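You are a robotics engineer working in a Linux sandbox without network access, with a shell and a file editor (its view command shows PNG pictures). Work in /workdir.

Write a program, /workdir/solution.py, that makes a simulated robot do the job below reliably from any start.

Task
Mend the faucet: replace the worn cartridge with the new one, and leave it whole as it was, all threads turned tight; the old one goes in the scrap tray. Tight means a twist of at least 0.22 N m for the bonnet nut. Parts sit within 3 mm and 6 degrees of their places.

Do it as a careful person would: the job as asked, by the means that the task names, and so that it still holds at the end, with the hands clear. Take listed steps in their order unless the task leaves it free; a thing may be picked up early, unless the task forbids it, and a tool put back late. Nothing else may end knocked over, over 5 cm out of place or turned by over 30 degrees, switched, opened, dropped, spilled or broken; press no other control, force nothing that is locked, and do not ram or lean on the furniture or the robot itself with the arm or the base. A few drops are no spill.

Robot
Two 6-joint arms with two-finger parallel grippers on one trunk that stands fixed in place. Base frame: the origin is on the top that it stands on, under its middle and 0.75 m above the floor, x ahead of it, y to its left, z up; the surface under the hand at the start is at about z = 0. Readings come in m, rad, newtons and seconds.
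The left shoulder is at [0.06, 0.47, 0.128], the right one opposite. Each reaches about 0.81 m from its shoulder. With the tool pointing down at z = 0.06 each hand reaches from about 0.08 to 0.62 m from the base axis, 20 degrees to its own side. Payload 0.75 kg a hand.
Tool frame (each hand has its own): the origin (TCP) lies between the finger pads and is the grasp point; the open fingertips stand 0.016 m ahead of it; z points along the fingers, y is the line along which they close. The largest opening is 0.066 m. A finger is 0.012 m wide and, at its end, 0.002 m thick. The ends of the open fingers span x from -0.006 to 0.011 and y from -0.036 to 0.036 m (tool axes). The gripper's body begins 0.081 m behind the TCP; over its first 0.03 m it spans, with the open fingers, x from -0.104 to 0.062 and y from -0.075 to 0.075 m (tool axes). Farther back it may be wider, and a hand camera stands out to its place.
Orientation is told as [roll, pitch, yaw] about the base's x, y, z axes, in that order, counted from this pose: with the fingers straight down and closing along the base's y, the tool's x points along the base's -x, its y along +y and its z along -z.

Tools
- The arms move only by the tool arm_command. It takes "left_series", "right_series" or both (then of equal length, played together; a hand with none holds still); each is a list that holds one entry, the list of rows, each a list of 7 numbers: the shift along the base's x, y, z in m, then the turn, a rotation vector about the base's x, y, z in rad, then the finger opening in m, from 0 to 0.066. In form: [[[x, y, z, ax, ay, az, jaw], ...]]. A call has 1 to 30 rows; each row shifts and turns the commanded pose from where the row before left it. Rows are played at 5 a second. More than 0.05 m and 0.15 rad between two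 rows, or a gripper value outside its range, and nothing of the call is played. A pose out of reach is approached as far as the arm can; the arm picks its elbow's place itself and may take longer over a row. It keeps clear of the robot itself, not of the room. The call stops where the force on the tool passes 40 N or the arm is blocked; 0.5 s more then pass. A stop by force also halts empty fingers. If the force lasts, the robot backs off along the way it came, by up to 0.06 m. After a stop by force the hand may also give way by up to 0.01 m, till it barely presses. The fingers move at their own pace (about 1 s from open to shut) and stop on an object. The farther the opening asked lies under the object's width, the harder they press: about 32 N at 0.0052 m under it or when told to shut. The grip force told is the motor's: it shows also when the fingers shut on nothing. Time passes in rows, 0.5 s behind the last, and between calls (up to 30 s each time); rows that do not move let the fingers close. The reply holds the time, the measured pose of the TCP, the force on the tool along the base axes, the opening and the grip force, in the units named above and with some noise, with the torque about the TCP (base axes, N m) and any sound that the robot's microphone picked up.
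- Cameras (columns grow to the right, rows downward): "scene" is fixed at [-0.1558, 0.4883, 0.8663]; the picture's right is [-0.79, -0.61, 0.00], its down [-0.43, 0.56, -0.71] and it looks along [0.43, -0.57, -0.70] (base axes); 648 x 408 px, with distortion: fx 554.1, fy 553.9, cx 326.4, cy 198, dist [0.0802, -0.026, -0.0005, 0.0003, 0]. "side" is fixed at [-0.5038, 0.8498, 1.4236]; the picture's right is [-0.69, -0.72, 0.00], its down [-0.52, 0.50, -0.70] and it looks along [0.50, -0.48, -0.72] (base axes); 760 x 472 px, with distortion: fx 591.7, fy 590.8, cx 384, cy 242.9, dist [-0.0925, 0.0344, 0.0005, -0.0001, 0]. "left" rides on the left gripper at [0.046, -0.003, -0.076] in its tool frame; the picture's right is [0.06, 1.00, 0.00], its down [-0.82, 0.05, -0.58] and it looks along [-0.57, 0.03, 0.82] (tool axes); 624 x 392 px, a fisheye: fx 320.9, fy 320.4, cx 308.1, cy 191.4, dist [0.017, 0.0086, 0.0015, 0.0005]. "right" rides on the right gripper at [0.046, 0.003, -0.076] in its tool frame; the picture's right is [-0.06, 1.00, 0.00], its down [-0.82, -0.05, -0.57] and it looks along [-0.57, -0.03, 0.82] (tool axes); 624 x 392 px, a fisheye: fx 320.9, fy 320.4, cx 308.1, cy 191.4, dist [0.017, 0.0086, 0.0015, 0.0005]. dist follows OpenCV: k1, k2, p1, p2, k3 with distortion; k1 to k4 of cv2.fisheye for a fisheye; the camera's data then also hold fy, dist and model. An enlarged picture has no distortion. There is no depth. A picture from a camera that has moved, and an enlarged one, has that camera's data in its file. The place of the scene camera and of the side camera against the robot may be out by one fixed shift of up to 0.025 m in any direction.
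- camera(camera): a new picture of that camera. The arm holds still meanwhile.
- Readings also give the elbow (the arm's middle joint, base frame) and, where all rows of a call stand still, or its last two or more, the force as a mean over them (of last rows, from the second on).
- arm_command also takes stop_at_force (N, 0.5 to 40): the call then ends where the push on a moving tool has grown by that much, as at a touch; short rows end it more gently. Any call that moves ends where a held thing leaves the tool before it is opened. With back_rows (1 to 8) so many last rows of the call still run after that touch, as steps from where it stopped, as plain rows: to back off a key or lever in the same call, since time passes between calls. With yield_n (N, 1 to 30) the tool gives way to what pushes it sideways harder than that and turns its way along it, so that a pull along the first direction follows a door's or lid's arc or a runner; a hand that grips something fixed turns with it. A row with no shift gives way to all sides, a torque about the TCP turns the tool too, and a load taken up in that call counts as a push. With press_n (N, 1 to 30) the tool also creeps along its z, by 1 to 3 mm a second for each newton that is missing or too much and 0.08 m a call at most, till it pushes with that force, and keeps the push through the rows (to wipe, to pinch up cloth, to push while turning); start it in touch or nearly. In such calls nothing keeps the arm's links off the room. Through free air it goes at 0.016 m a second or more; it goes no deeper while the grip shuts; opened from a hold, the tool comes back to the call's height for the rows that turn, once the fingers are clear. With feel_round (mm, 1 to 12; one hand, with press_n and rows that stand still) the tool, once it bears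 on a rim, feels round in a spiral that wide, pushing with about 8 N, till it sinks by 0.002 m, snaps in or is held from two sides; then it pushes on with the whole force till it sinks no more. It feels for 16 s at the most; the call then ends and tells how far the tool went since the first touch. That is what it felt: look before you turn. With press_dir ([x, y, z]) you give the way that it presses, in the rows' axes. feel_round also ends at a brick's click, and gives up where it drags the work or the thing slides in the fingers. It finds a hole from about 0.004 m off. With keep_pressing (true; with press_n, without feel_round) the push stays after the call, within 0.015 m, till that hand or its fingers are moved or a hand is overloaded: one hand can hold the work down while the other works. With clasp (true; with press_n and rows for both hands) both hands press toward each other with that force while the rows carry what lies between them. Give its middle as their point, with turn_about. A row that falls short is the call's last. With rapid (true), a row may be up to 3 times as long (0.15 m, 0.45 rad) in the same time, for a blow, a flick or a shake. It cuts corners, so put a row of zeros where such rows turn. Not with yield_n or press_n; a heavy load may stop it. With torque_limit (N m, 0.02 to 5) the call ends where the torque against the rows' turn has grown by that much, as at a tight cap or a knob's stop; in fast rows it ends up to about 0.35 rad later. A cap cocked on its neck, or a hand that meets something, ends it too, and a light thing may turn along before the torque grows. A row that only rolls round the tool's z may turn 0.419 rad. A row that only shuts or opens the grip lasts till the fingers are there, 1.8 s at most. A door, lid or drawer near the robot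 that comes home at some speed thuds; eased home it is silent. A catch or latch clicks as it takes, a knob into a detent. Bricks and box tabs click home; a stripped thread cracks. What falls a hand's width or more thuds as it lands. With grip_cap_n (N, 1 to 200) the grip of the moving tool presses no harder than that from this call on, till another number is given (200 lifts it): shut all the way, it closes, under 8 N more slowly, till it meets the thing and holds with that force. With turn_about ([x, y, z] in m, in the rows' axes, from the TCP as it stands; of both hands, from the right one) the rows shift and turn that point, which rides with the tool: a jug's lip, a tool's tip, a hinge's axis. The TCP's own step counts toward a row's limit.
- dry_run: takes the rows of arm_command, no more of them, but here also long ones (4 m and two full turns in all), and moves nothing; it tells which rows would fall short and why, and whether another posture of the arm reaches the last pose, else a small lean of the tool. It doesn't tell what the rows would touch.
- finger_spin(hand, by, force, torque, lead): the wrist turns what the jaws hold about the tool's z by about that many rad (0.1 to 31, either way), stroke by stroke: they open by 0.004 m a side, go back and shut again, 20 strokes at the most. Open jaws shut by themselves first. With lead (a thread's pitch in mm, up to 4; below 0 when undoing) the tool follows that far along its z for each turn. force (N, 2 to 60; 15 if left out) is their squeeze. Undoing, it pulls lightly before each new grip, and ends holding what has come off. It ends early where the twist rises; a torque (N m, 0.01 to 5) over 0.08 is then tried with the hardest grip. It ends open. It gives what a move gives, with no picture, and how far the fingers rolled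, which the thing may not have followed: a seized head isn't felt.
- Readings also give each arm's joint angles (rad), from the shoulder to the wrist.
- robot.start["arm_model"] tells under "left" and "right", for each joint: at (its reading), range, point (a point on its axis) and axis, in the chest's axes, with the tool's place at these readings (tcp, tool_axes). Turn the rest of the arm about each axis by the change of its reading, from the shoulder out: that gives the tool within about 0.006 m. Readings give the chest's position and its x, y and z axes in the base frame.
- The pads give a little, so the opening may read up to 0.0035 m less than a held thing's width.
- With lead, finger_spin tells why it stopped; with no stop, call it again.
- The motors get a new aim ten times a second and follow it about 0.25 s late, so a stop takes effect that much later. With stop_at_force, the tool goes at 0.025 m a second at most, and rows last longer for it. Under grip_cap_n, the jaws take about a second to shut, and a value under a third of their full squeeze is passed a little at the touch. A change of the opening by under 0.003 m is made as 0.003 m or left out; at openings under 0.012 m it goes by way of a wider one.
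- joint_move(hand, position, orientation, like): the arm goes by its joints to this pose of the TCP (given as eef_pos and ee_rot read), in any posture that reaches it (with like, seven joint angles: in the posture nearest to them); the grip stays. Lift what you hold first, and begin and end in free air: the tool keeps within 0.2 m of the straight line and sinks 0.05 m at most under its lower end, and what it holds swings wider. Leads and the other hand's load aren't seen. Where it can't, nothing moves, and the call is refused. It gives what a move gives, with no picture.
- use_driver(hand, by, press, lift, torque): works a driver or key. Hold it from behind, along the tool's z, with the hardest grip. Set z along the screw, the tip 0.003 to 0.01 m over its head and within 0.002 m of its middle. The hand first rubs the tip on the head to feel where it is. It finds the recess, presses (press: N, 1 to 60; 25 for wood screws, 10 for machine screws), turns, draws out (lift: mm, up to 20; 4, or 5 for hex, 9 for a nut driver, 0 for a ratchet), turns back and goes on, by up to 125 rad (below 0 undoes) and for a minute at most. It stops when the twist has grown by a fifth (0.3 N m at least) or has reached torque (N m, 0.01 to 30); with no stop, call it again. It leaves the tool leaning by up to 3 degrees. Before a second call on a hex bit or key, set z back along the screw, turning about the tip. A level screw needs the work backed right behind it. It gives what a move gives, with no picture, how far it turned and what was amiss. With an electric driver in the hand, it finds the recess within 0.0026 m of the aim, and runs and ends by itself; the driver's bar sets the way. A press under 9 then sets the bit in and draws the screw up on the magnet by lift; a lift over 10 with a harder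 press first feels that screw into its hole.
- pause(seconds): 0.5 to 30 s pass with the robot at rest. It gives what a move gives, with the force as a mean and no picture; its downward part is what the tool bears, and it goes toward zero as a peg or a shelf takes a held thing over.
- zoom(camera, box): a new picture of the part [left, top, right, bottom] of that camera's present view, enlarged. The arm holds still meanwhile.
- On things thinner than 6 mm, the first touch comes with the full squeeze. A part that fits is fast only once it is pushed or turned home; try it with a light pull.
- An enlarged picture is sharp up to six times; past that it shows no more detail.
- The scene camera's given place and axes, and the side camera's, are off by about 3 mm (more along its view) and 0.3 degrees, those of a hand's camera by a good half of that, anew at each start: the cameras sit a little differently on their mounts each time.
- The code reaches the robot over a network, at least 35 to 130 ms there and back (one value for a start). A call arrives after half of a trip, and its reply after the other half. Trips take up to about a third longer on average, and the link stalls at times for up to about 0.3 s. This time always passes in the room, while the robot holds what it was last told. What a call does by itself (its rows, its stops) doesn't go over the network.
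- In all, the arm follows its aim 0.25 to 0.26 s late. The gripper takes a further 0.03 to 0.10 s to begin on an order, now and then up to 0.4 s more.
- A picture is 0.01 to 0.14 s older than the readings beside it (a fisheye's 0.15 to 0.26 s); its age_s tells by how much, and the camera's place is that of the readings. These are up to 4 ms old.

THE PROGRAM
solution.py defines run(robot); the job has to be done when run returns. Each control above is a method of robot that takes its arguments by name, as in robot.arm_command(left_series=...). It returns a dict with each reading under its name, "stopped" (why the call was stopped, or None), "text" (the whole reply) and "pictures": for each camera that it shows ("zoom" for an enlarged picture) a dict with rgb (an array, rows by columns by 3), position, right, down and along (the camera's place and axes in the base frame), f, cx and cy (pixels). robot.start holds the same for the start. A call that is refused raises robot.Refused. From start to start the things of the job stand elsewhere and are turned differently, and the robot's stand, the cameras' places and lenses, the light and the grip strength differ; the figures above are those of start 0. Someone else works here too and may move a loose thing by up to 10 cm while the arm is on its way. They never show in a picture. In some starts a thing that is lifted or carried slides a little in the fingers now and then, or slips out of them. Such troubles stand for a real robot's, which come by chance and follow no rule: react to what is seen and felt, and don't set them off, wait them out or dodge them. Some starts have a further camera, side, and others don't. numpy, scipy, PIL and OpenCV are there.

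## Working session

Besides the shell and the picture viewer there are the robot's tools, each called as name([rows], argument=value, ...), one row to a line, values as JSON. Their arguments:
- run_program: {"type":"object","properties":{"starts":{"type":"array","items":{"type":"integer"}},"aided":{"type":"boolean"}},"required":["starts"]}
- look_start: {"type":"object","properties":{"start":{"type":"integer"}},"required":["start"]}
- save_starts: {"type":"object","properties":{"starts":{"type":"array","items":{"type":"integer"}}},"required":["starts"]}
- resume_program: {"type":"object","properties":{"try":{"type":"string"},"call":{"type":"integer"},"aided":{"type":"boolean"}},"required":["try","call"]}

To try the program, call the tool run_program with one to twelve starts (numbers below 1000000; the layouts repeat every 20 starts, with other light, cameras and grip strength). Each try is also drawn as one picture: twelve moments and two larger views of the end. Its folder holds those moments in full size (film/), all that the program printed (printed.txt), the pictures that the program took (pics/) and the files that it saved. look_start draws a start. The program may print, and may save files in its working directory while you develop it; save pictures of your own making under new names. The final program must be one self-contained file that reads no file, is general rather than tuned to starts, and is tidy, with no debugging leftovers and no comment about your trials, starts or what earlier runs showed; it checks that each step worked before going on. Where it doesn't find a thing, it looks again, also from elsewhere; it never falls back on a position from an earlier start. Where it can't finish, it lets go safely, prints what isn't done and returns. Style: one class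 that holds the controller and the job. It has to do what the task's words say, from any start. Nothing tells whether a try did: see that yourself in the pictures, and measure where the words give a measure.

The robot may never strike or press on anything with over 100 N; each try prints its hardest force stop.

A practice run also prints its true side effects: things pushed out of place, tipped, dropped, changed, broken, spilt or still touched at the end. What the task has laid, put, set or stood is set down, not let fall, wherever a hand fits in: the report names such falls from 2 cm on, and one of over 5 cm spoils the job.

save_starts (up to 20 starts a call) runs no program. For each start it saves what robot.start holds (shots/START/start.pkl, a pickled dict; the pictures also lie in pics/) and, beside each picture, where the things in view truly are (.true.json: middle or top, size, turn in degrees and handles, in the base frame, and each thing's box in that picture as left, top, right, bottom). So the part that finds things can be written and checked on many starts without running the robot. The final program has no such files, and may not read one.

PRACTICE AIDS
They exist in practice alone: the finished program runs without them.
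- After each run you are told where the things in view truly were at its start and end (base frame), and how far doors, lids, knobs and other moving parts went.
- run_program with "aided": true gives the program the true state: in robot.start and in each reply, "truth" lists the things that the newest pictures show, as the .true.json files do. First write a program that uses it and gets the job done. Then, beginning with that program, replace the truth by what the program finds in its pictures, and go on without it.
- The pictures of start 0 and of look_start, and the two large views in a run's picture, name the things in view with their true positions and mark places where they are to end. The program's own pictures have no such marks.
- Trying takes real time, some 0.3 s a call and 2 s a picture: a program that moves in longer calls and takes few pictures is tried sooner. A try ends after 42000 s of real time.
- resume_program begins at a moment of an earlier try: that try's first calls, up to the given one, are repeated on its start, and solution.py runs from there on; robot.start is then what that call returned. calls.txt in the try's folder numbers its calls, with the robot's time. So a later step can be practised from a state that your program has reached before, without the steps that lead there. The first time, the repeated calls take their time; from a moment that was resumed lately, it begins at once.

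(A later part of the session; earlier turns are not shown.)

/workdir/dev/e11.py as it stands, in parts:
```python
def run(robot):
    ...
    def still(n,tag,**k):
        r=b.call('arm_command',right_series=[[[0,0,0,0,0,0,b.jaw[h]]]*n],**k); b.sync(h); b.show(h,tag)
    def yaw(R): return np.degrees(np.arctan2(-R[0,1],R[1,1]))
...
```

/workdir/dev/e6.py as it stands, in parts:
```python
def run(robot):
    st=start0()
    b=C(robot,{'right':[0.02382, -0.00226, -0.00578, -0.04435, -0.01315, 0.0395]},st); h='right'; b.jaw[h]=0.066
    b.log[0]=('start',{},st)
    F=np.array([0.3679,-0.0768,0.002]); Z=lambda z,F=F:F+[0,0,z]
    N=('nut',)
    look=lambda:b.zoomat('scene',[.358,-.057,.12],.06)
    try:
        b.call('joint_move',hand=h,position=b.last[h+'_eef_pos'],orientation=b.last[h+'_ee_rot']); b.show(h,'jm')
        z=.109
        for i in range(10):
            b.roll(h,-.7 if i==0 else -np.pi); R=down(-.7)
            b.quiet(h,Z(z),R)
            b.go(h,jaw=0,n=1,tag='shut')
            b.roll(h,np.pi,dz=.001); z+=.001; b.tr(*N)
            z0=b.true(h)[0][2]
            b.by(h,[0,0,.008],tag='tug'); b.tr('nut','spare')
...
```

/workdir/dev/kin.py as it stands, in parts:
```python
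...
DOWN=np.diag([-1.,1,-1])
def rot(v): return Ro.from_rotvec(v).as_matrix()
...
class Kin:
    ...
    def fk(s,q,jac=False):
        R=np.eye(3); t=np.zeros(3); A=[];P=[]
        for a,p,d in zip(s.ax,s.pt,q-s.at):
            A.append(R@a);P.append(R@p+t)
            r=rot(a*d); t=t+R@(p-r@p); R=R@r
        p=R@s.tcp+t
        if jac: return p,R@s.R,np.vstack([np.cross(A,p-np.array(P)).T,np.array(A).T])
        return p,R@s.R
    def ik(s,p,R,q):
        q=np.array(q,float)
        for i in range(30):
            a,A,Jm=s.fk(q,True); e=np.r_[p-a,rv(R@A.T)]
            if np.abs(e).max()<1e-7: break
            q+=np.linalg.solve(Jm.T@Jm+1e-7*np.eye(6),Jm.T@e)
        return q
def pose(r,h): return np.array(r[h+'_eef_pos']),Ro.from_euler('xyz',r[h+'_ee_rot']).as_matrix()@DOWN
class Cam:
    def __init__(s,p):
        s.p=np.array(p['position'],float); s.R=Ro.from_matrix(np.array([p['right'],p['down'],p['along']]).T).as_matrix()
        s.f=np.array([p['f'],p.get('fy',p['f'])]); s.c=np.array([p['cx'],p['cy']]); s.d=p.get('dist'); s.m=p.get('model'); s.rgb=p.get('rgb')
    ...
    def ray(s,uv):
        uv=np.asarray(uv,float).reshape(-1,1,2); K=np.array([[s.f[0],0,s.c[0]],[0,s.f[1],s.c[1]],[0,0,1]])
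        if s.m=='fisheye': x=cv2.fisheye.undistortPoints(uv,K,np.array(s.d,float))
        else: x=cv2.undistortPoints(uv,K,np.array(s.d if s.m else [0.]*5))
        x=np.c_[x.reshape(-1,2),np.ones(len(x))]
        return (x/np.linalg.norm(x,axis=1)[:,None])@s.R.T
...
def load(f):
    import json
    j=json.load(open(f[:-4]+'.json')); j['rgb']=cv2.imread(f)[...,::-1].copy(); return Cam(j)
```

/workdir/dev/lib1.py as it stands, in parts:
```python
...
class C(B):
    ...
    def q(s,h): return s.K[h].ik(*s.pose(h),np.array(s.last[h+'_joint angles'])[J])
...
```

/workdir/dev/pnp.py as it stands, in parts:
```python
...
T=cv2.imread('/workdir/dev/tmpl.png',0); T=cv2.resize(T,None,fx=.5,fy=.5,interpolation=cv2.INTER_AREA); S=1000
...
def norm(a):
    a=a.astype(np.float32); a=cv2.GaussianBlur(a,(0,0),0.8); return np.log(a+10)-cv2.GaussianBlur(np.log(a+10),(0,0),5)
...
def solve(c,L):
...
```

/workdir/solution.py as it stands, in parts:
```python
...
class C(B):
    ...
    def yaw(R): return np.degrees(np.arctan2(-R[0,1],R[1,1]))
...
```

```bash
cd /workdir/dev; cat > sc.py <<'E'
from kin import *
from scipy.optimize import least_squares
import sys,itertools,time
def views(run):
    L=pickle.load(open(run+'/log.pkl','rb')); st=L[0][2]; out=[]
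    for n,k,r in L:
        if 'left_eef_pos' in r: last=r
        if n=='camera' and k['camera'] in('left','right'):
            h=k['camera']; c=Cam(r['pictures'][h]); K=Kin(st,h); p,R=pose(last,h)
            out.append(dict(h=h,c=c,K=K,q=K.ik(p,R,np.array(last[h+'_joint angles'])[J]),mp=R.T@(c.p-p),mR=R.T@c.R))
    return out
def feats(v):
    g=cv2.cvtColor(v['c'].rgb,cv2.COLOR_RGB2GRAY)
    k,d=cv2.SIFT_create(1500,contrastThreshold=0.015,enable_precise_upscale=True).detectAndCompute(g,None)
    v['uv']=np.array([x.pt for x in k]); v['d']=np.sqrt(d/d.sum(1,keepdims=True)); v['ray']=v['c'].ray(v['uv'])@v['c'].R
def cam(v,x):
    p,R=v['K'].fk(v['q']+x[:6]); return p+R@(v['mp']+x[6:9]),R@rot(x[9:12])@v['mR']
def calib(V):
    M=[]
    for i,j in itertools.combinations(range(len(V)),2):
        a,b=V[i],V[j]
        m=np.array([(p.queryIdx,p.trainIdx) for p,q in cv2.BFMatcher().knnMatch(a['d'],b['d'],k=2) if p.distance<.75*q.distance]).reshape(-1,2)
        m=m[np.linalg.norm(a['uv'][m[:,0]]-b['uv'][m[:,1]],axis=1)>4]
        M.append((np.full(len(m),i),np.full(len(m),j),a['ray'][m[:,0]],b['ray'][m[:,1]]))
    I,Jj,A,B=map(np.concatenate,zip(*M))
    def err(x):
        P,R=map(np.array,zip(*[cam(v,x) for v in V]))
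        a=np.einsum('nij,nj->ni',R[I],A); b=np.einsum('nij,nj->ni',R[Jj],B); t=P[Jj]-P[I]
        return 320*(np.cross(a,b)*t).sum(1)/np.sqrt((np.cross(a,t)**2).sum(1)+(np.cross(b,t)**2).sum(1))
    x=np.zeros(12); sig=np.r_[.02,.01,.01,.06,.03,.06,[.002]*3,[.003]*3]
    for s in (8,3,1,.5,.3):
        for it in range(4):
            e=err(x); w=1/(1+(e/s)**2)**2/(s*3)**2
            Jm=np.array([(err(x+d)-e)/1e-6 for d in np.eye(12)*1e-6]).T
            H=Jm.T@(w[:,None]*Jm)+np.diag(sig**-2); x=x-np.linalg.solve(H,Jm.T@(w*e)+x/sig**2)
    e=err(x); return x,len(e),(abs(e)<.6).sum(),np.sqrt(np.diag(np.linalg.inv(H)))
if __name__=='__main__':
  for run in ('004_start0','004_start13','004_start4'):
    V=views('../runs/'+run); [feats(v) for v in V]
    for sel in (list(range(0,4))+list(range(22,len(V))),[0,2,3,22,23,24,29,30,31],[1,2,3,23,24,25,29,31]):
        t=time.time(); x,n,k,sd=calib([V[i] for i in sel if i<len(V)])
        print(run,n,k,'dq',np.degrees(x[:6]).round(2),'mount',(x[6:9]*1000).round(1),np.degrees(x[9:]).round(2),'sd',np.degrees(sd[:6]).round(2),(sd[6:9]*1000).round(1),round(time.time()-t,1))
E
python sc.py; python fitk.py ../runs/004_start0 ../runs/004_start13 ../runs/004_start4 | cut -c1-200
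```

```text
004_start0 7475 4076 dq [-0.   -0.12 -0.65 -2.48 -0.61  1.96] mount [-0.4 -1.6  2. ] [-0.02 -0.24  0.01] sd [1.15 0.16 0.06 0.02 0.06 0.18] [0.2 0.2 0.5] 2.5
004_start0 4015 2368 dq [-0.   -0.34 -0.69 -2.63 -0.61  1.83] mount [-0.6 -1.2  1.1] [ 0.07 -0.23  0.01] sd [1.15 0.28 0.08 0.08 0.09 0.18] [0.3 0.4 0.7] 1.2
004_start0 2762 1622 dq [ 0.   -0.28 -0.84 -2.44 -0.58  1.89] mount [-0.9 -1.2  0.4] [ 0.03 -0.18  0.01] sd [1.15 0.26 0.09 0.06 0.1  0.18] [0.3 0.3 0.7] 0.9
004_start13 10218 5573 dq [ 0.    0.45  0.13  3.62 -0.71 -4.39] mount [-1.2 -0.2 -0.3] [-0.03 -0.31  0.01] sd [1.15 0.13 0.06 0.02 0.06 0.17] [0.2 0.3 0.4] 3.0
004_start13 5460 3391 dq [-0.    0.49  0.19  3.69 -0.83 -4.46] mount [-1.2 -0.1  0.3] [-0.04 -0.32  0.01] sd [1.15 0.21 0.07 0.05 0.08 0.18] [0.2 0.5 0.5] 1.6
004_start13 3595 2072 dq [ 0.    0.36  0.19  3.5  -0.87 -4.27] mount [-1.8 -0.2 -0.5] [-0.   -0.17  0.01] sd [1.15 0.24 0.09 0.05 0.09 0.18] [0.3 0.3 0.7] 1.0
004_start4 9061 5174 dq [ 0.   -0.17  0.33  0.72 -0.69 -1.57] mount [-1.6  1.8  2.4] [-0.03 -0.01 -0.02] sd [1.15 0.1  0.06 0.02 0.06 0.18] [0.2 0.2 0.5] 2.5
004_start4 5236 3364 dq [-0.   -0.59  0.23  0.49 -0.56 -1.54] mount [-1.6  1.8  2.5] [-0.03  0.   -0.02] sd [1.15 0.15 0.09 0.06 0.09 0.18] [0.3 0.2 0.6] 1.2
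004_start4 3145 1925 dq [-0.   -0.37  0.24  0.7  -0.61 -1.57] mount [-1.6  1.5  1.8] [-0.06 -0.03 -0.01] sd [1.15 0.16 0.1  0.05 0.1  0.18] [0.3 0.5 0.7] 1.0
mount spread [0.1792 0.2536 0.16  ] [0.0326 0.032  0.0514]
../runs/004_start0 0 med 0.164 dq [ 1.55 -0.25 -0.31 -2.54 -0.76  2.25] mount [ 0.7 -2.2  2.5] [ 0.03 -0.2   0.01] leaf [7.2 4.3 7.6] [0.44 1.9  0.02] sag [0. 0. 0. 0. 0. 0.]
[0.43 0.32 0.63 0.06 0.16 0.08] [1.31 0.99 2.07 0.15 0.58 0.23]
../runs/004_start0 1 med 0.164 dq [ 1.62  0.27 -1.09 -2.5  -0.75  2.34] mount [ 0.9 -1.8  1. ] [ 0.11 -0.25  0.01] leaf [7.1 5.8 9.5] [ 0.48  1.83 -0.01] sag [-0.    -0.011  0.028 -0.033 -0.04   0.   
[0.35 0.37 0.64 0.06 0.16 0.08] [1.12 1.18 2.   0.18 0.55 0.25]
mount spread [0.1594 0.1706 0.1427] [0.0363 0.0368 0.0323]
../runs/004_start13 0 med 0.196 dq [-1.5  -0.31  0.07  3.61 -0.69 -4.42] mount [-2.1  0.7  1.1] [-0.01 -0.3   0.  ] leaf [14.9  0.2 -0.3] [ 0.12  1.96 -0.13] sag [0. 0. 0. 0. 0. 0.]
[0.42 0.52 0.49 0.06 0.14 0.11] [1.42 1.82 1.18 0.22 0.26 0.41]
../runs/004_start13 1 med 0.195 dq [-1.54  0.11  0.05  3.57 -0.81 -4.42] mount [-2.5  0.3  3.8] [-0.07 -0.21  0.  ] leaf [15.9 -1.1 -6.6] [ 0.57  2.2  -0.09] sag [-0.     0.001  0.004  0.035  0.029  0
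[0.37 0.56 0.49 0.07 0.13 0.11] [1.4  1.96 1.25 0.22 0.29 0.41]
mount spread [0.1647 0.2398 0.158 ] [0.027  0.0417 0.0301]
../runs/004_start4 0 med 0.178 dq [ 0.11 -0.45  0.61  0.77 -0.8  -1.6 ] mount [-1.9  1.6  3.8] [ 0.01 -0.1  -0.01] leaf [ 6.6  5.3 -0.3] [0.08 1.79 0.02] sag [0. 0. 0. 0. 0. 0.]
[0.47 0.48 0.67 0.07 0.14 0.08] [1.3  1.47 1.43 0.16 0.36 0.28]
../runs/004_start4 1 med 0.165 dq [ 0.22  0.75 -0.07  0.8  -0.64 -1.49] mount [-1.8  2.2  5.1] [ 0.07 -0.14 -0.01] leaf [ 7.1  8.6 -8.2] [-0.37  2.04 -0.02] sag [ 0.    -0.015  0.01   0.028 -0.008  0.
[0.38 0.62 0.65 0.08 0.13 0.09] [1.22 1.89 1.33 0.23 0.3  0.31]
```

```bash
cd /workdir/dev; cat > fr3.py <<'E'
from kin import *
import matplotlib; matplotlib.use('Agg'); import matplotlib.pyplot as plt
fig,ax=plt.subplots(3,6,figsize=(16,7))
for row,run in enumerate(('005_start0','004_start13','004_start4')):
    L=pickle.load(open(f'../runs/{run}/log.pkl','rb')); st=L[0][2]; h='left' if '13' in run else 'right'; K=Kin(st,h)
    p,R=pose(st,h); q0=K.ik(p,R,np.array(st[h+'_joint angles'])[J]); D=[]
    for n,k,r in L[1:]:
        if n=='joint_move' and k['hand']==h:
            p=np.array(k['position']); R=Ro.from_euler('xyz',k['orientation']).as_matrix()@DOWN; q0=K.ik(*pose(r,h),np.array(r[h+'_joint angles'])[J]); continue
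        if n!='arm_command' or h+'_series' not in k: continue
        for w in k[h+'_series'][0]: p=p+w[:3]; R=rot(w[3:6])@R
        if r['stopped']: break
        q=K.ik(*pose(r,h),np.array(r[h+'_joint angles'])[J]); D.append(np.r_[q-q0,K.ik(p,R,q)-q]); q0=q
    D=np.array(D)*1000
    for j in range(6): ax[row,j].plot(np.arcsinh(D[:,j]/2),D[:,6+j],'.'); ax[row,j].grid()
plt.tight_layout(); plt.savefig('../m1.png',dpi=80)
E
python fr3.py
```

```text
Traceback (most recent call last):
  File "/workdir/dev/fr3.py", line 2, in <module>
    import matplotlib; matplotlib.use('Agg'); import matplotlib.pyplot as plt
    ^^^^^^^^^^^^^^^^^
ModuleNotFoundError: No module named 'matplotlib'
```

View /workdir/m1.png

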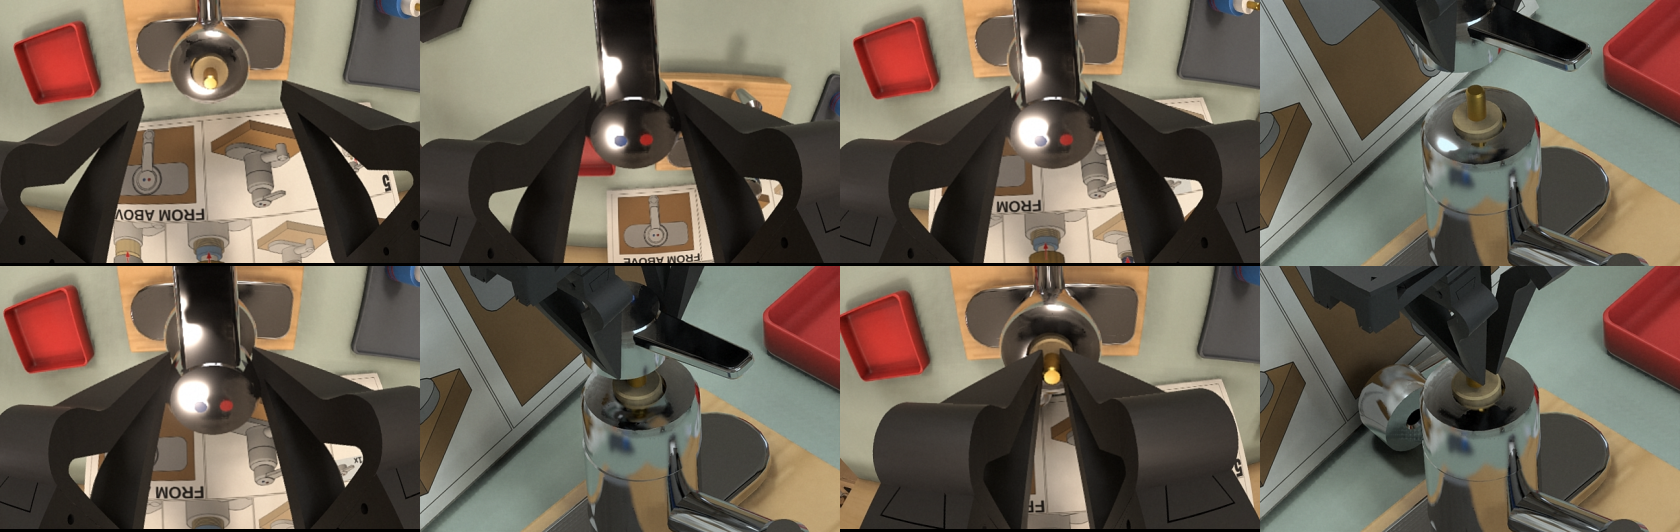

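```bash
cd /workdir/dev; cat > plot.py <<'E'
import numpy as np,cv2
def scat(x,y,w=260,h=190,col=None):
    im=np.full((h,w,3),255,np.uint8); x=np.array(x,float);y=np.array(y,float)
    x0,x1,y0,y1=x.min(),x.max()+1e-9,y.min(),y.max()+1e-9
    X=lambda v:int(8+(v-x0)/(x1-x0)*(w-16)); Y=lambda v:int(h-8-(v-y0)/(y1-y0)*(h-16))
    cv2.line(im,(X(0),0),(X(0),h),(200,200,200)); cv2.line(im,(0,Y(0)),(w,Y(0)),(200,200,200))
    for i,(a,b) in enumerate(zip(x,y)): cv2.circle(im,(X(a),Y(b)),2,(200,0,0) if col is None else col[i],-1)
    cv2.putText(im,f'{y1:.1f}',(2,12),0,.4,(0,0,0)); cv2.putText(im,f'{y0:.1f}',(2,h-4),0,.4,(0,0,0)); cv2.rectangle(im,(0,0),(w-1,h-1),(0,0,0)); return im
E
sed -i 's/^import matplotlib.*/from plot import */; s/^fig,ax=.*/I=[]/; s/    for j in range(6): ax.*/    I.append(np.hstack([scat(np.arcsinh(D[:,j]\/2),D[:,6+j]) for j in range(6)]))/; s/^plt.tight.*/cv2.imwrite("..\/m1.png",np.vstack(I))/' fr3.py; python fr3.py
```

```text
(no output)
```

View /workdir/m1.png

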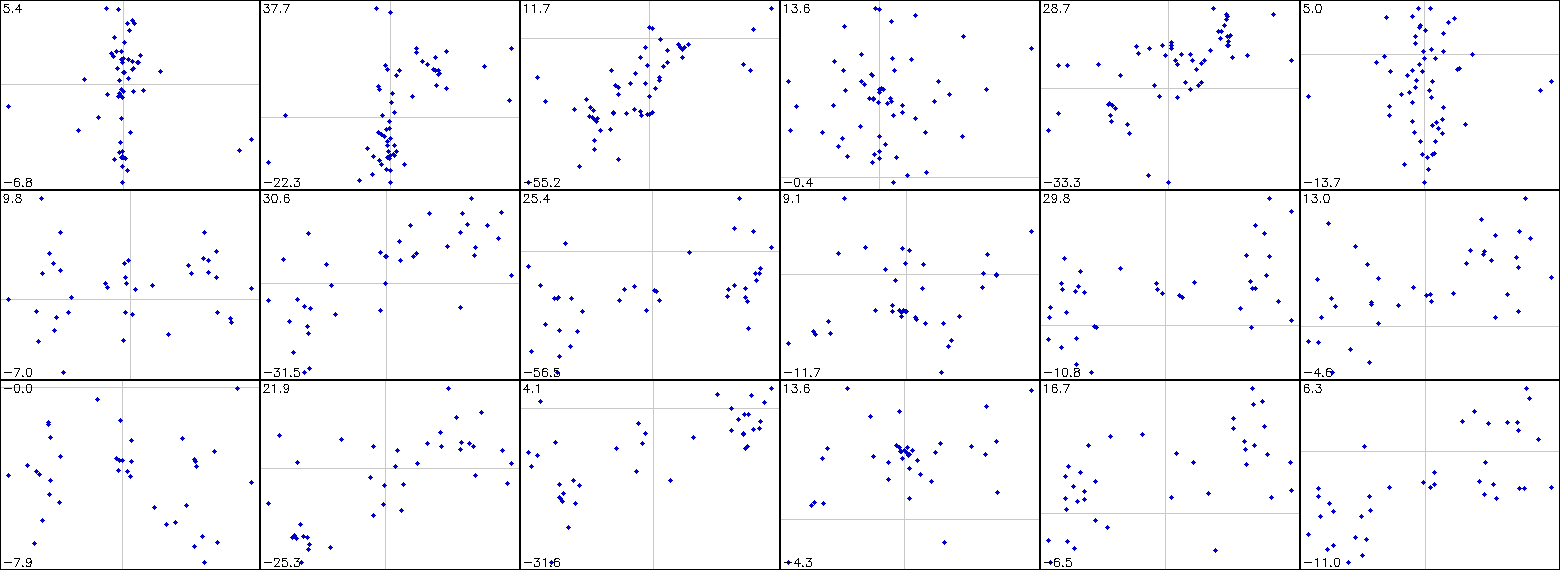

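```bash
cd /workdir; cat > sol.py <<'E'
"""Replaces the cartridge of a mixer faucet, guided by the two hand cameras."""
import itertools

import cv2
import numpy as np
from scipy.spatial.transform import Rotation

SIDE = {"left": 1, "right": -1}
DOWN = np.diag([-1.0, 1.0, -1.0])
UP = np.array([0.0, 0.0, 1.0])
JOINTS = [0, 1, 3, 4, 5, 6]
OPEN = 0.066

# Survey stations: x, distance to the hand's own side, z, turn inward and lean in degrees.
STATIONS = [(0.15, 0.32, 0.28, 0, -15), (0.22, 0.24, 0.24, 10, 25), (0.31, 0.32, 0.25, 55, 0),
            (0.24, 0.22, 0.29, 95, 0), (0.32, 0.12, 0.23, 120, 0), (0.31, 0.09, 0.23, 45, 0),
            (0.19, 0.08, 0.25, 5, 0), (0.24, 0.07, 0.23, -40, 0), (0.27, 0.13, 0.27, -90, 0)]


def rot(vector):
    return cv2.Rodrigues(np.asarray(vector, float))[0]


def rotvec(matrix):
    return Rotation.from_matrix(matrix).as_rotvec()


def facing(yaw, lean=0.0):
    """Tool axes with the fingers down and the camera looking along yaw."""
    return rot([0, 0, yaw]) @ rot([0, -lean, 0]) @ DOWN


def unit(vectors):
    return vectors / (np.linalg.norm(vectors, axis=-1, keepdims=True) + 1e-12)


class Mender:
    def __init__(self, robot):
        self.robot = robot
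        self.now = robot.start
        self.chain = {}
        for hand in SIDE:
            model = robot.start["arm_model"][hand]
            chest = np.array(robot.start["chest position"])
            self.chain[hand] = (np.array(model["at"])[JOINTS], unit(np.array(model["axis"])[JOINTS]),
                                np.array(model["point"])[JOINTS] + chest, np.array(model["tcp"]) + chest,
                                Rotation.from_matrix(np.array(model["tool_axes"]).T).as_matrix())
        # Per hand: six joint offsets, then the shift and turn of the camera on its mount.
        self.error = {hand: np.zeros(12) for hand in SIDE}
        self.height_error = {hand: 0.0 for hand in SIDE}
        self.aim = {hand: self.reading(hand) for hand in SIDE}
        self.jaw = {hand: OPEN for hand in SIDE}

    # ---- kinematics ----

    def forward(self, hand, angles):
        """TCP, tool axes and Jacobian at these joint angles."""
        at, axes, points, tcp, tool = self.chain[hand]
        turn, shift, moved_axes, moved_points = np.eye(3), np.zeros(3), [], []
        for axis, point, change in zip(axes, points, angles - at):
            moved_axes.append(turn @ axis)
            moved_points.append(turn @ point + shift)
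            step = rot(axis * change)
            shift = shift + turn @ (point - step @ point)
            turn = turn @ step
        place = turn @ tcp + shift
        return place, turn @ tool, np.vstack([np.cross(moved_axes, place - moved_points).T, np.transpose(moved_axes)])

    def inverse(self, hand, place, axes):
        angles = np.array(self.now[hand + "_joint angles"])[JOINTS]
        for _ in range(40):
            here, turn, jacobian = self.forward(hand, angles)
            miss = np.r_[place - here, rotvec(axes @ turn.T)]
            if np.abs(miss).max() < 1e-6:
                break
            step = np.linalg.solve(jacobian.T @ jacobian + 1e-5 * np.eye(6), jacobian.T @ miss)
            angles += step * min(1.0, 0.4 / np.abs(step).max())
        return angles

    def reading(self, hand):
        axes = Rotation.from_euler("xyz", self.now[hand + "_ee_rot"]).as_matrix() @ DOWN
        return np.array(self.now[hand + "_eef_pos"]), axes

    def corrected(self, hand, angles):
        place, axes, _ = self.forward(hand, angles + self.error[hand][:6])
        return place - self.height_error[hand] * UP, axes

    def pose(self, hand):
        """Where the tool truly is."""
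        return self.corrected(hand, self.inverse(hand, *self.reading(hand)))

    def as_read(self, hand, place, axes):
        """What the readings will tell when the tool truly has this pose."""
        angles = self.inverse(hand, place + self.height_error[hand] * UP, axes)
        return self.forward(hand, angles - self.error[hand][:6])[:2]

    # ---- motion ----

    def play(self, hand, shift=(0, 0, 0), turn=(0, 0, 0), rows=1, rest=0, **options):
        """Shifts and turns the commanded pose in equal rows."""
        shift, turn = np.asarray(shift, float), np.asarray(turn, float)
        series = [[*map(float, np.r_[shift, turn] / rows), self.jaw[hand]]] * rows + [[0.0] * 6 + [self.jaw[hand]]] * rest
        self.aim[hand] = self.aim[hand][0] + shift, rot(turn) @ self.aim[hand][1]
        for first in range(0, len(series), 30):
            self.now = self.robot.arm_command(**{hand + "_series": [series[first:first + 30]]}, **options)
            if self.now["stopped"]:
                self.aim[hand] = self.reading(hand)
                break
        return self.now["stopped"]

    def move(self, hand, place, axes, speed=0.03, rest=0):
        """Changes the command by what lies between the tool and its goal."""
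        here, now_axes = self.reading(hand)
        goal, goal_axes = self.as_read(hand, np.asarray(place, float), axes)
        shift, turn = goal - here, rotvec(goal_axes @ now_axes.T)
        rows = int(max(np.linalg.norm(shift) / speed, np.linalg.norm(turn) / 0.14)) + 1
        return self.play(hand, shift, turn, rows, rest)

    def stand_aside(self, hand):
        self.move(hand, [0.24, 0.48 * SIDE[hand], 0.28], facing(0))

    # ---- cameras ----

    def look(self, hand):
        picture = self.robot.camera(camera=hand)["pictures"][hand]
        place, axes = self.reading(hand)
        camera_axes = Rotation.from_matrix(np.array([picture[k] for k in ("right", "down", "along")]).T).as_matrix()
        return {"hand": hand, "rgb": picture["rgb"], "angles": self.inverse(hand, place, axes),
                "mount": (axes.T @ (picture["position"] - place), axes.T @ camera_axes),
                "focus": np.array([picture["f"], picture["fy"]]), "centre": np.array([picture["cx"], picture["cy"]]),
                "dist": np.array(picture["dist"], float)}

    def survey(self):
        views = []
        for hand in SIDE:
            self.stand_aside(hand)
        for hand, side in SIDE.items():
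            for x, y, z, turn, lean in STATIONS:
                self.move(hand, [x, side * y, z], facing(-side * np.radians(turn), np.radians(lean)), rest=2)
                views.append(self.look(hand))
            self.stand_aside(hand)
        return views

    def work(self):
        self.survey()


def run(robot):
    Mender(robot).work()
E
cat > dev/hook.py <<'E'


import pickle as _pk, sys as _sys, io as _io, traceback as _tb, os as _os
np.set_printoptions(precision=4,suppress=True,linewidth=200)
class _Rob:
    def __init__(s,robot,replay=None):
        s._r=robot; s.Refused=getattr(robot,'Refused',Exception); s.old=[]
        if replay:
            s.old=_pk.load(open(f'/workdir/runs/{replay[0]}/log.pkl','rb'))[:replay[1]+1]
        s.start=s.old[0][2] if s.old else robot.start; s.log=[('start',{},s.start)]; s.m=None
    def __getattr__(s,name):
        def f(**k):
            i=len(s.log)
            if i<len(s.old):
                assert s.old[i][0]==name,f'replay differs at {i}: {s.old[i][0]} vs {name}'
                r=s.old[i][2]
            else: r=getattr(s._r,name)(**k)
            s.log.append((name,k,r))
            if name!='camera' and name!='zoom' and s.m is not None:
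                h=k.get('hand') or ('left' if 'left_series' in k else 'right'); o=s.m.now; s.m.now=r
                p,R=s.m.pose(h); s.m.now=o; fr=_sys._getframe(1); st=[]
                while fr and len(st)<4 and fr.f_code.co_name not in('work','run'): st.append(fr.f_code.co_name); fr=fr.f_back
                x=[t for t in r['text'].split('\n') if not t.startswith(('left','right','chest','time'))]
                s.trace.append(f"{i} {h[0]} {'<'.join(st[1:])} p={(p*1000).round(1)} z={np.degrees(R[:2,2]).round(1)} yaw={np.degrees(np.arctan2(-R[0,1],R[1,1])):.1f} F={r[h+'_ft_force']} Tz={r[h+'_wrist_torque'][2]} o={r[h+'_opening']} {x or ''}")
            elif s.m is not None:
                s.trace.append(f"{i} cam {k['camera']} "+' '.join(f"|{t['name'].split()[-1] if 'cart' not in t['name'] else t['name'].split()[0]} {[round(c*1000) for c in t['centre']]} {t['yaw']:.0f} {t['tilt']}" for t in r.get('truth',[]) if 'centre' in t and t['name'] in('spare faucet','new cartridge','worn cartridge','trim dome','mixer lever','bonnet nut')))
            return r
        return f
def note(*a): _R.trace.append('    # '+' '.join(str(x) for x in a))
def run(robot):
    global _R
    _R=r=_Rob(robot,REPLAY); r.trace=[]
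    m=(Dev if 'Dev' in globals() else Mender)(r); r.m=m
    try: m.work()
    except Exception:
        print(_tb.format_exc()[-900:])
    finally:
        _pk.dump(r.log,open('log.pkl','wb')); open('out.txt','w').write('\n'.join(r.trace)+'\n')
E
cat > mk.sh <<'E'
# usage: bash mk.sh [extra.py] [replay tuple]
cat sol.py ${1:-/dev/null} dev/hook.py > solution.py; echo "REPLAY=${2:-None}" >> solution.py
E
bash mk.sh; python -c "
import pickle; st=pickle.load(open('shots/0/start.pkl','rb')); print([k for k in st if 'chest' in k])"
```

```text
['chest position', 'chest axes']
```

run_program(starts=[0,3,16,9], aided=true)

```text
start 0: the program ran to its end; ended at 53 s after 40 calls; force stops 0; side effects: none; picture: runs/015_start0/film.png
truly, at the start (base frame, m): spare faucet middle [0.339, -0.077, 0.05], turned -90.0 degrees; new cartridge middle [0.307, 0.145, 0.042], turned 156.0 degrees; trim dome middle [0.368, -0.077, 0.105], turned -90.0 degrees; mixer lever middle [0.342, -0.077, 0.144], turned -90.0 degrees; scrap tray top [0.368, -0.296, 0.004], turned -90.0 degrees; orange t-shirt middle [0.436, 0.453, 0.036], its own corners (two of the hem, then the upper outer ends) [[0.44, 0.374, 0.005], [0.432, 0.446, 0.005], [0.534, 0.502, 0.005], [0.359, 0.398, 0.005]], the middle of its top edge [0.459, 0.537, 0.009], 21% lying open; washing tub middle [0.445, 0.45, 0.035], turned -90.0 degrees; scrap tray middle [0.368, -0.296, 0.013], turned -90.0 degrees; faucet leaflet middle [0.566, -0.048, 0.133], turned -87.0 degrees; parts tray middle [0.351, 0.206, 0.005], turned -94.0 degrees
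truly, at the end (base frame, m): spare faucet middle [0.339, -0.077, 0.05], turned -90.0 degrees; new cartridge middle [0.307, 0.145, 0.042], turned 156.0 degrees; trim dome middle [0.368, -0.077, 0.105], turned -90.0 degrees; mixer lever middle [0.342, -0.077, 0.144], turned -90.0 degrees; scrap tray top [0.368, -0.296, 0.004], turned -90.0 degrees; orange t-shirt middle [0.436, 0.453, 0.036], its own corners (two of the hem, then the upper outer ends) [[0.44, 0.374, 0.005], [0.432, 0.446, 0.005], [0.534, 0.502, 0.005], [0.359, 0.398, 0.005]], the middle of its top edge [0.459, 0.537, 0.009], 21% lying open; washing tub middle [0.445, 0.45, 0.035], turned -90.0 degrees; scrap tray middle [0.368, -0.296, 0.013], turned -90.0 degrees; parts tray middle [0.351, 0.206, 0.005], turned -94.0 degrees

start 3: the program ran to its end; ended at 56 s after 40 calls; force stops 0; side effects: none; picture: runs/015_start3/film.png
truly, at the start (base frame, m): spare faucet middle [0.201, 0.035, 0.05], turned -49.0 degrees; new cartridge middle [0.293, 0.276, 0.042], turned -157.0 degrees; trim dome middle [0.223, 0.054, 0.105], turned -49.0 degrees; mixer lever middle [0.203, 0.037, 0.144], turned -49.0 degrees; scrap tray top [0.324, -0.178, 0.004], turned -79.0 degrees; parts tray middle [0.269, 0.289, 0.005], turned -79.0 degrees; scrap tray middle [0.324, -0.178, 0.013], turned -79.0 degrees; faucet leaflet middle [0.533, 0.071, 0.133], turned -91.0 degrees; orange t-shirt middle [0.386, 0.553, 0.036], its own corners (two of the hem, then the upper outer ends) [[0.39, 0.474, 0.005], [0.382, 0.546, 0.005], [0.484, 0.602, 0.005], [0.309, 0.498, 0.005]], the middle of its top edge [0.409, 0.637, 0.009], 21% lying open; washing tub middle [0.395, 0.55, 0.035], turned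 -90.0 degrees
truly, at the end (base frame, m): spare faucet middle [0.201, 0.035, 0.05], turned -49.0 degrees; new cartridge middle [0.293, 0.276, 0.042], turned -157.0 degrees; trim dome middle [0.223, 0.054, 0.105], turned -49.0 degrees; mixer lever middle [0.203, 0.037, 0.144], turned -49.0 degrees; scrap tray top [0.324, -0.178, 0.004], turned -79.0 degrees; orange t-shirt middle [0.386, 0.553, 0.036], its own corners (two of the hem, then the upper outer ends) [[0.39, 0.474, 0.005], [0.382, 0.546, 0.005], [0.484, 0.602, 0.005], [0.309, 0.498, 0.005]], the middle of its top edge [0.409, 0.637, 0.009], 21% lying open; washing tub middle [0.395, 0.55, 0.035], turned -90.0 degrees; parts tray middle [0.269, 0.289, 0.005], turned -79.0 degrees; scrap tray middle [0.324, -0.178, 0.013], turned -79.0 degrees

start 16: the program ran to its end; ended at 56 s after 40 calls; force stops 0; side effects: none; picture: runs/015_start16/film.png
truly, at the start (base frame, m): spare faucet middle [0.206, -0.004, 0.05], turned -137.0 degrees; new cartridge middle [0.284, 0.21, 0.042], turned 99.0 degrees; trim dome middle [0.226, -0.025, 0.105], turned -137.0 degrees; mixer lever middle [0.208, -0.006, 0.144], turned -137.0 degrees; scrap tray top [0.266, -0.256, 0.004], turned -93.0 degrees; faucet leaflet middle [0.483, 0.04, 0.133], turned -85.0 degrees; scrap tray middle [0.266, -0.256, 0.013], turned -93.0 degrees; parts tray middle [0.244, 0.25, 0.005], turned -96.0 degrees
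truly, at the end (base frame, m): spare faucet middle [0.206, -0.004, 0.05], turned -137.0 degrees; new cartridge middle [0.284, 0.21, 0.042], turned 99.0 degrees; trim dome middle [0.226, -0.025, 0.105], turned -137.0 degrees; mixer lever middle [0.208, -0.006, 0.144], turned -137.0 degrees; scrap tray top [0.266, -0.256, 0.004], turned -93.0 degrees; orange t-shirt middle [0.336, 0.503, 0.036], its own corners (two of the hem, then the upper outer ends) [[0.34, 0.424, 0.005], [0.332, 0.496, 0.005], [0.434, 0.552, 0.005], [0.259, 0.448, 0.005]], the middle of its top edge [0.359, 0.587, 0.009], 21% lying open; washing tub middle [0.345, 0.5, 0.035], turned -90.0 degrees; scrap tray middle [0.266, -0.256, 0.013], turned -93.0 degrees; parts tray middle [0.244, 0.25, 0.005], turned -96.0 degrees

start 9: the program ran to its end; ended at 55 s after 40 calls; force stops 0; side effects: none; picture: runs/015_start9/film.png
truly, at the start (base frame, m): spare faucet middle [0.345, -0.103, 0.05], turned -116.0 degrees; new cartridge middle [0.381, 0.093, 0.042], turned 47.0 degrees; trim dome middle [0.372, -0.116, 0.105], turned -116.0 degrees; mixer lever middle [0.348, -0.104, 0.144], turned -116.0 degrees; scrap tray top [0.329, -0.339, 0.004], turned -96.0 degrees; orange t-shirt middle [0.436, 0.403, 0.036], its own corners (two of the hem, then the upper outer ends) [[0.44, 0.324, 0.005], [0.432, 0.396, 0.005], [0.534, 0.452, 0.005], [0.359, 0.348, 0.005]], the middle of its top edge [0.459, 0.487, 0.009], 21% lying open; washing tub middle [0.445, 0.4, 0.035], turned -90.0 degrees; scrap tray middle [0.329, -0.339, 0.013], turned -96.0 degrees; faucet leaflet middle [0.579, -0.084, 0.133], turned -89.0 degrees; parts tray middle [0.362, 0.152, 0.005],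 turned -89.0 degrees
truly, at the end (base frame, m): spare faucet middle [0.345, -0.103, 0.05], turned -116.0 degrees; new cartridge middle [0.381, 0.093, 0.042], turned 47.0 degrees; trim dome middle [0.372, -0.116, 0.105], turned -116.0 degrees; mixer lever middle [0.348, -0.104, 0.144], turned -116.0 degrees; scrap tray top [0.329, -0.339, 0.004], turned -96.0 degrees; scrap tray middle [0.329, -0.339, 0.013], turned -96.0 degrees; orange t-shirt middle [0.436, 0.403, 0.036], its own corners (two of the hem, then the upper outer ends) [[0.44, 0.324, 0.005], [0.432, 0.396, 0.005], [0.534, 0.452, 0.005], [0.359, 0.348, 0.005]], the middle of its top edge [0.459, 0.487, 0.009], 21% lying open; washing tub middle [0.445, 0.4, 0.035], turned -90.0 degrees
```

```bash
cd /workdir; python - <<'E'
s=open('sol.py').read()
s=s.replace('''    def survey(self):
''','''    def camera_pose(self, view):
        error = self.error[view["hand"]]
        place, axes = self.corrected(view["hand"], view["angles"])
        return place + axes @ (view["mount"][0] + error[6:9]), axes @ rot(error[9:]) @ view["mount"][1]

    @staticmethod
    def pixels(view, points):
        """Fisheye projection of points given in the camera's own axes."""
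        radius = np.hypot(points[..., :1], points[..., 1:2]) + 1e-9
        angle = np.arctan2(radius, points[..., 2:])
        square, k = angle * angle, view["dist"]
        angle = angle * (1 + square * (k[0] + square * (k[1] + square * (k[2] + square * k[3]))))
        return points[..., :2] * (angle / radius) * view["focus"] + view["centre"]

    def project(self, view, points):
        place, axes = self.camera_pose(view)
        return self.pixels(view, (points - place) @ axes)

    @staticmethod
    def rays(view, pixels):
        flat = (pixels - view["centre"]) / view["focus"]
        angles = np.linspace(0, 1.5, 600)
        bent = angles * np.polyval(np.r_[view["dist"][::-1], 1], angles ** 2)
        angle = np.interp(np.linalg.norm(flat, axis=-1), bent, angles)[..., None]
        return np.concatenate([unit(flat) * np.sin(angle), np.cos(angle)], -1)

    def calibrate(self, views):
        """Fits the joint offsets and camera mounts so that the rays of matched features meet."""
        sift = cv2.SIFT_create(1200, contrastThreshold=0.015, enable_precise_upscale=True)
        features, matches = [], []
        for view in views:
            keys, marks = sift.detectAndCompute(cv2.cvtColor(view["rgb"], cv2.COLOR_RGB2GRAY), None)
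            spots = np.array([key.pt for key in keys])
            features.append((spots, np.sqrt(marks / marks.sum(1, keepdims=True)), self.rays(view, spots)))
        for (i, a), (j, b) in itertools.combinations(enumerate(features), 2):
            distance = 2 - 2 * a[1] @ b[1].T
            best, second = np.partition(distance, 1, axis=1)[:, :2].T
            partner = distance.argmin(1)
            good = (best < 0.55 * second) & (np.linalg.norm(a[0] - b[0][partner], axis=1) > 6)
            matches.append((np.full(good.sum(), i), np.full(good.sum(), j), a[2][good], b[2][partner[good]]))
        first, second, rays_a, rays_b = map(np.concatenate, zip(*matches))

        def misses(error):
            self.error = dict(zip(SIDE, error.reshape(2, 12)))
            places, axes = map(np.array, zip(*map(self.camera_pose, views)))
            a, b = np.einsum("nij,nj->ni", axes[first], rays_a), np.einsum("nij,nj->ni", axes[second], rays_b)
            base = places[second] - places[first]
            scale = np.sqrt((np.cross(a, base) ** 2).sum(1) + (np.cross(b, base) ** 2).sum(1))
            return views[0]["focus"][0] * (np.cross(a, b) * base).sum(1) / scale

        prior = np.tile(np.r_[0.03, 0.01, 0.01, 0.06, 0.03, 0.06, [0.002] * 3, [0.003] * 3], 2) ** -2
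        error = np.zeros(24)
        for width in np.repeat([12, 5, 2, 1, 0.5, 0.3], 3):
            miss = misses(error)
            weight = 1 / (1 + (miss / width) ** 2) ** 2 / (3 * width) ** 2
            slope = np.array([(misses(error + step) - miss) / 1e-6 for step in np.eye(24) * 1e-6])
            error = error - np.linalg.solve(slope * weight @ slope.T + np.diag(prior), slope @ (weight * miss) + prior * error)
        agreeing = np.abs(misses(error)) < 0.7
        hands = np.array([view["hand"] for view in views])
        self.dbg = [(a, b, int(agreeing[(hands[first] == a) & (hands[second] == b)].sum())) for a, b in (('left','left'),('left','right'),('right','right'))]
        return min(agreeing[(hands[first] == hand) & (hands[second] == hand)].sum() for hand in SIDE)

    def survey(self):
''')
open('sol.py','w').write(s)
E
cat > dev/off.py <<'E'
import sys,pickle,time,os; sys.path.insert(0,'/workdir')
from sol import *
np.set_printoptions(precision=4,suppress=True,linewidth=200)
class Fake:
    def __init__(s,st): s.start=st
    def camera(s,camera): return s.r
def load(run,calib=True,n=18):
    L=pickle.load(open(f'/workdir/runs/{run}/log.pkl','rb')); f=Fake(L[0][2]); m=Mender(f); V=[]
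    for i,(nm,k,r) in enumerate(L):
        if 'left_eef_pos' in r: m.now=r
        if nm=='camera' and k['camera'] in SIDE:
            f.r=r; v=m.look(k['camera']); v['i']=i; v['now']=m.now; v['truth']={t['name']:t for t in r.get('truth',[]) if 'centre' in t}; V.append(v)
    m.T={t['name']:t for t in L[0][2].get('truth',[]) if 'centre' in t}
    c=f'/workdir/runs/{run}/cal.pkl'
    if calib:
        if os.path.exists(c): m.error=pickle.load(open(c,'rb'))
        else: m.calibrate(V[:n]); pickle.dump(m.error,open(c,'wb'))
    return m,V
def mont(ims,cols,w=None,out='/workdir/m1.png'):
    import mont as M; M.mont([np.ascontiguousarray(i[...,::-1]) if i.ndim==3 else np.dstack([i]*3) for i in ims],out,cols,w)
E
cd dev; cat > t1.py <<'E'
from off import *
for s in (0,3,16,9):
    m,V=load(f'015_start{s}',False); t=time.time(); m.calibrate(V); print(s,m.dbg,round(time.time()-t,1))
    for h,x in m.error.items(): print(h,np.degrees(x[:6]).round(2),(x[6:9]*1000).round(1),np.degrees(x[9:]).round(2))
mont([v['rgb'] for v in V],6,300)
E
python t1.py
```

```text
0 [('left', 'left', 585), ('left', 'right', 903), ('right', 'right', 1100)] 6.6
left [-1.15 -0.47 -0.13  2.65  1.51 -5.6 ] [-2.4  0.5  2.3] [ 0.11 -0.02  0.01]
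right [ 1.35  0.09 -0.26 -2.51 -0.8   2.3 ] [ 0.3 -1.6  1.7] [ 0.07 -0.29  0.02]
3 [('left', 'left', 1124), ('left', 'right', 830), ('right', 'right', 432)] 7.5
left [-0.22 -0.25  0.18 -0.46  3.61  1.59] [1.6 0.8 0. ] [-0.03 -0.12 -0.01]
right [-0.46  0.03  0.23  1.21  1.89  0.77] [-1.   0.3  1.1] [-0.03 -0.11 -0.  ]
16 [('left', 'left', 770), ('left', 'right', 887), ('right', 'right', 776)] 6.7
left [ 0.28  0.51 -0.74 -0.72  1.    3.12] [0.6 3.4 0.4] [-0.12 -0.03 -0.03]
right [-0.27  0.01  0.23  0.9  -0.22  2.2 ] [ 0.1 -1.7  0.5] [-0.15  0.16  0.02]
9 [('left', 'left', 519), ('left', 'right', 948), ('right', 'right', 1192)] 4.5
left [-0.32  0.06  0.26 -0.52  0.3  -0.15] [-0.8 -0.1  1.7] [0.06 0.07 0.  ]
right [ 0.91 -0.02  0.41 -0.74 -2.58  1.77] [ 1.9  0.8 -1.2] [-0.01 -0.07  0.  ]
```

View /workdir/m1.png

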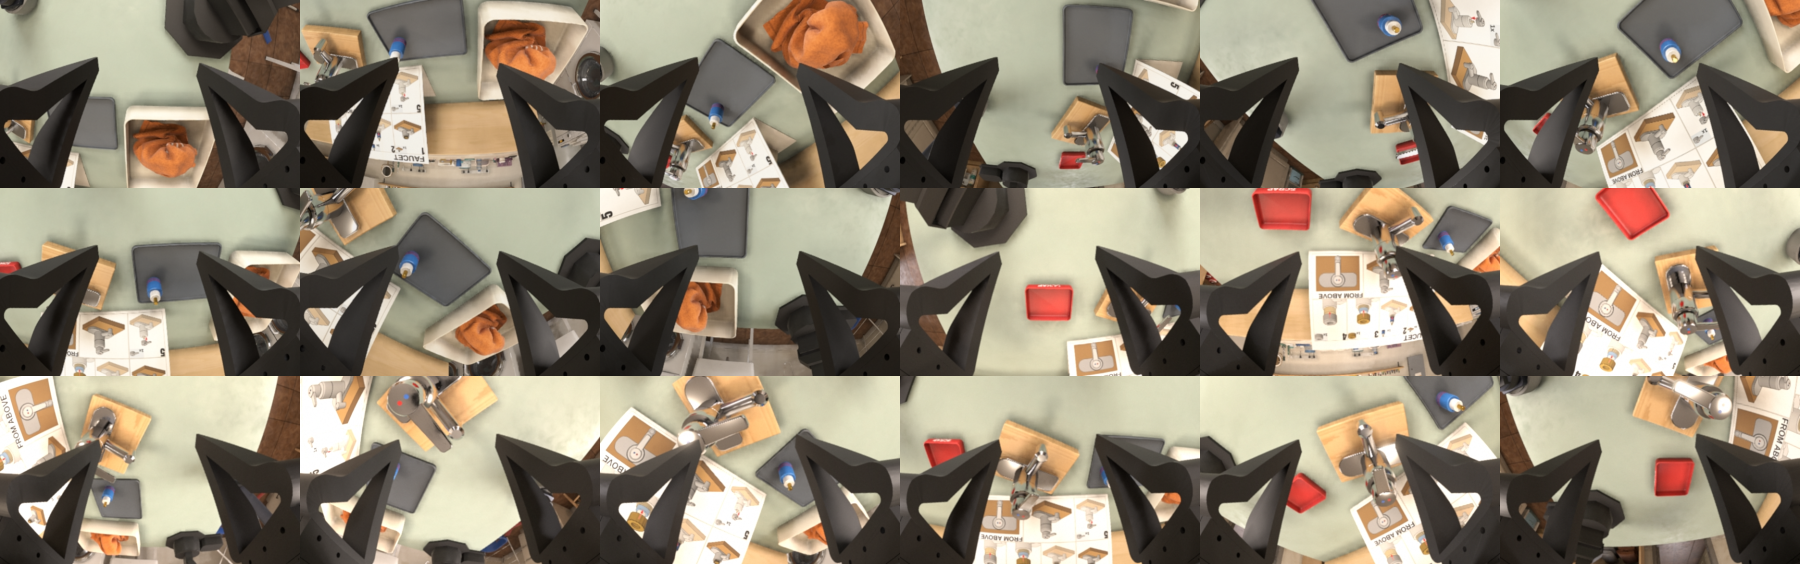

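```bash
cd /workdir/dev; cat > t2.py <<'E'
from off import *
I=[];Mk=[]
for s in (0,3,16,9):
    m,V=load(f'015_start{s}')
    xs=np.arange(0.62,-0.05,-.003); ys=np.arange(.66,-.66,-.003); G=np.dstack([*np.meshgrid(xs,ys,indexing='ij'),np.zeros((len(xs),len(ys)))])
    S=[]
    for h in SIDE:
        W=[v for v in V if v['hand']==h]; g=np.array([cv2.blur(v['rgb'].max(2),(3,3)) for v in W]); top=np.sort(g,0)[-2]
        lvl=np.median(g[:,:100]); clear=cv2.erode((top>.6*lvl).astype(np.uint8),np.ones((9,9)))>0; Mk.append(np.where(clear,top,top//2+0).astype(np.uint8))
        tab=np.median(np.array([v['rgb'][:120] for v in W]).reshape(-1,3),0); print(s,h,tab,lvl)
        for v in W:
            uv=m.project(v,G).astype(np.float32); im=cv2.remap(np.dstack([v['rgb']/tab*[140,160,135],clear]).astype(np.float32),uv[...,0],uv[...,1],cv2.INTER_LINEAR)
            c=m.camera_pose(v)[0]; steep=unit(c-G)[...,2]
            im[(im[...,3]<.99)|(steep<.6)]=np.nan; S.append(im[...,:3])
    I.append(np.nan_to_num(np.nanmedian(S,0)).clip(0,255).astype(np.uint8))
mont(I+Mk[:2]+Mk[-2:],4,440)
E
python t2.py 2>/dev/null
```

```text
0 left [159. 157. 135.] 163.0
0 right [175. 168. 143.] 175.0
3 left [155. 153. 134.] 157.0
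3 right [161. 154. 129.] 161.0
16 left [141. 139. 117.] 143.0
16 right [162. 153. 127.] 162.0
9 left [183. 178. 154.] 186.0
9 right [216. 206. 175.] 215.0
```

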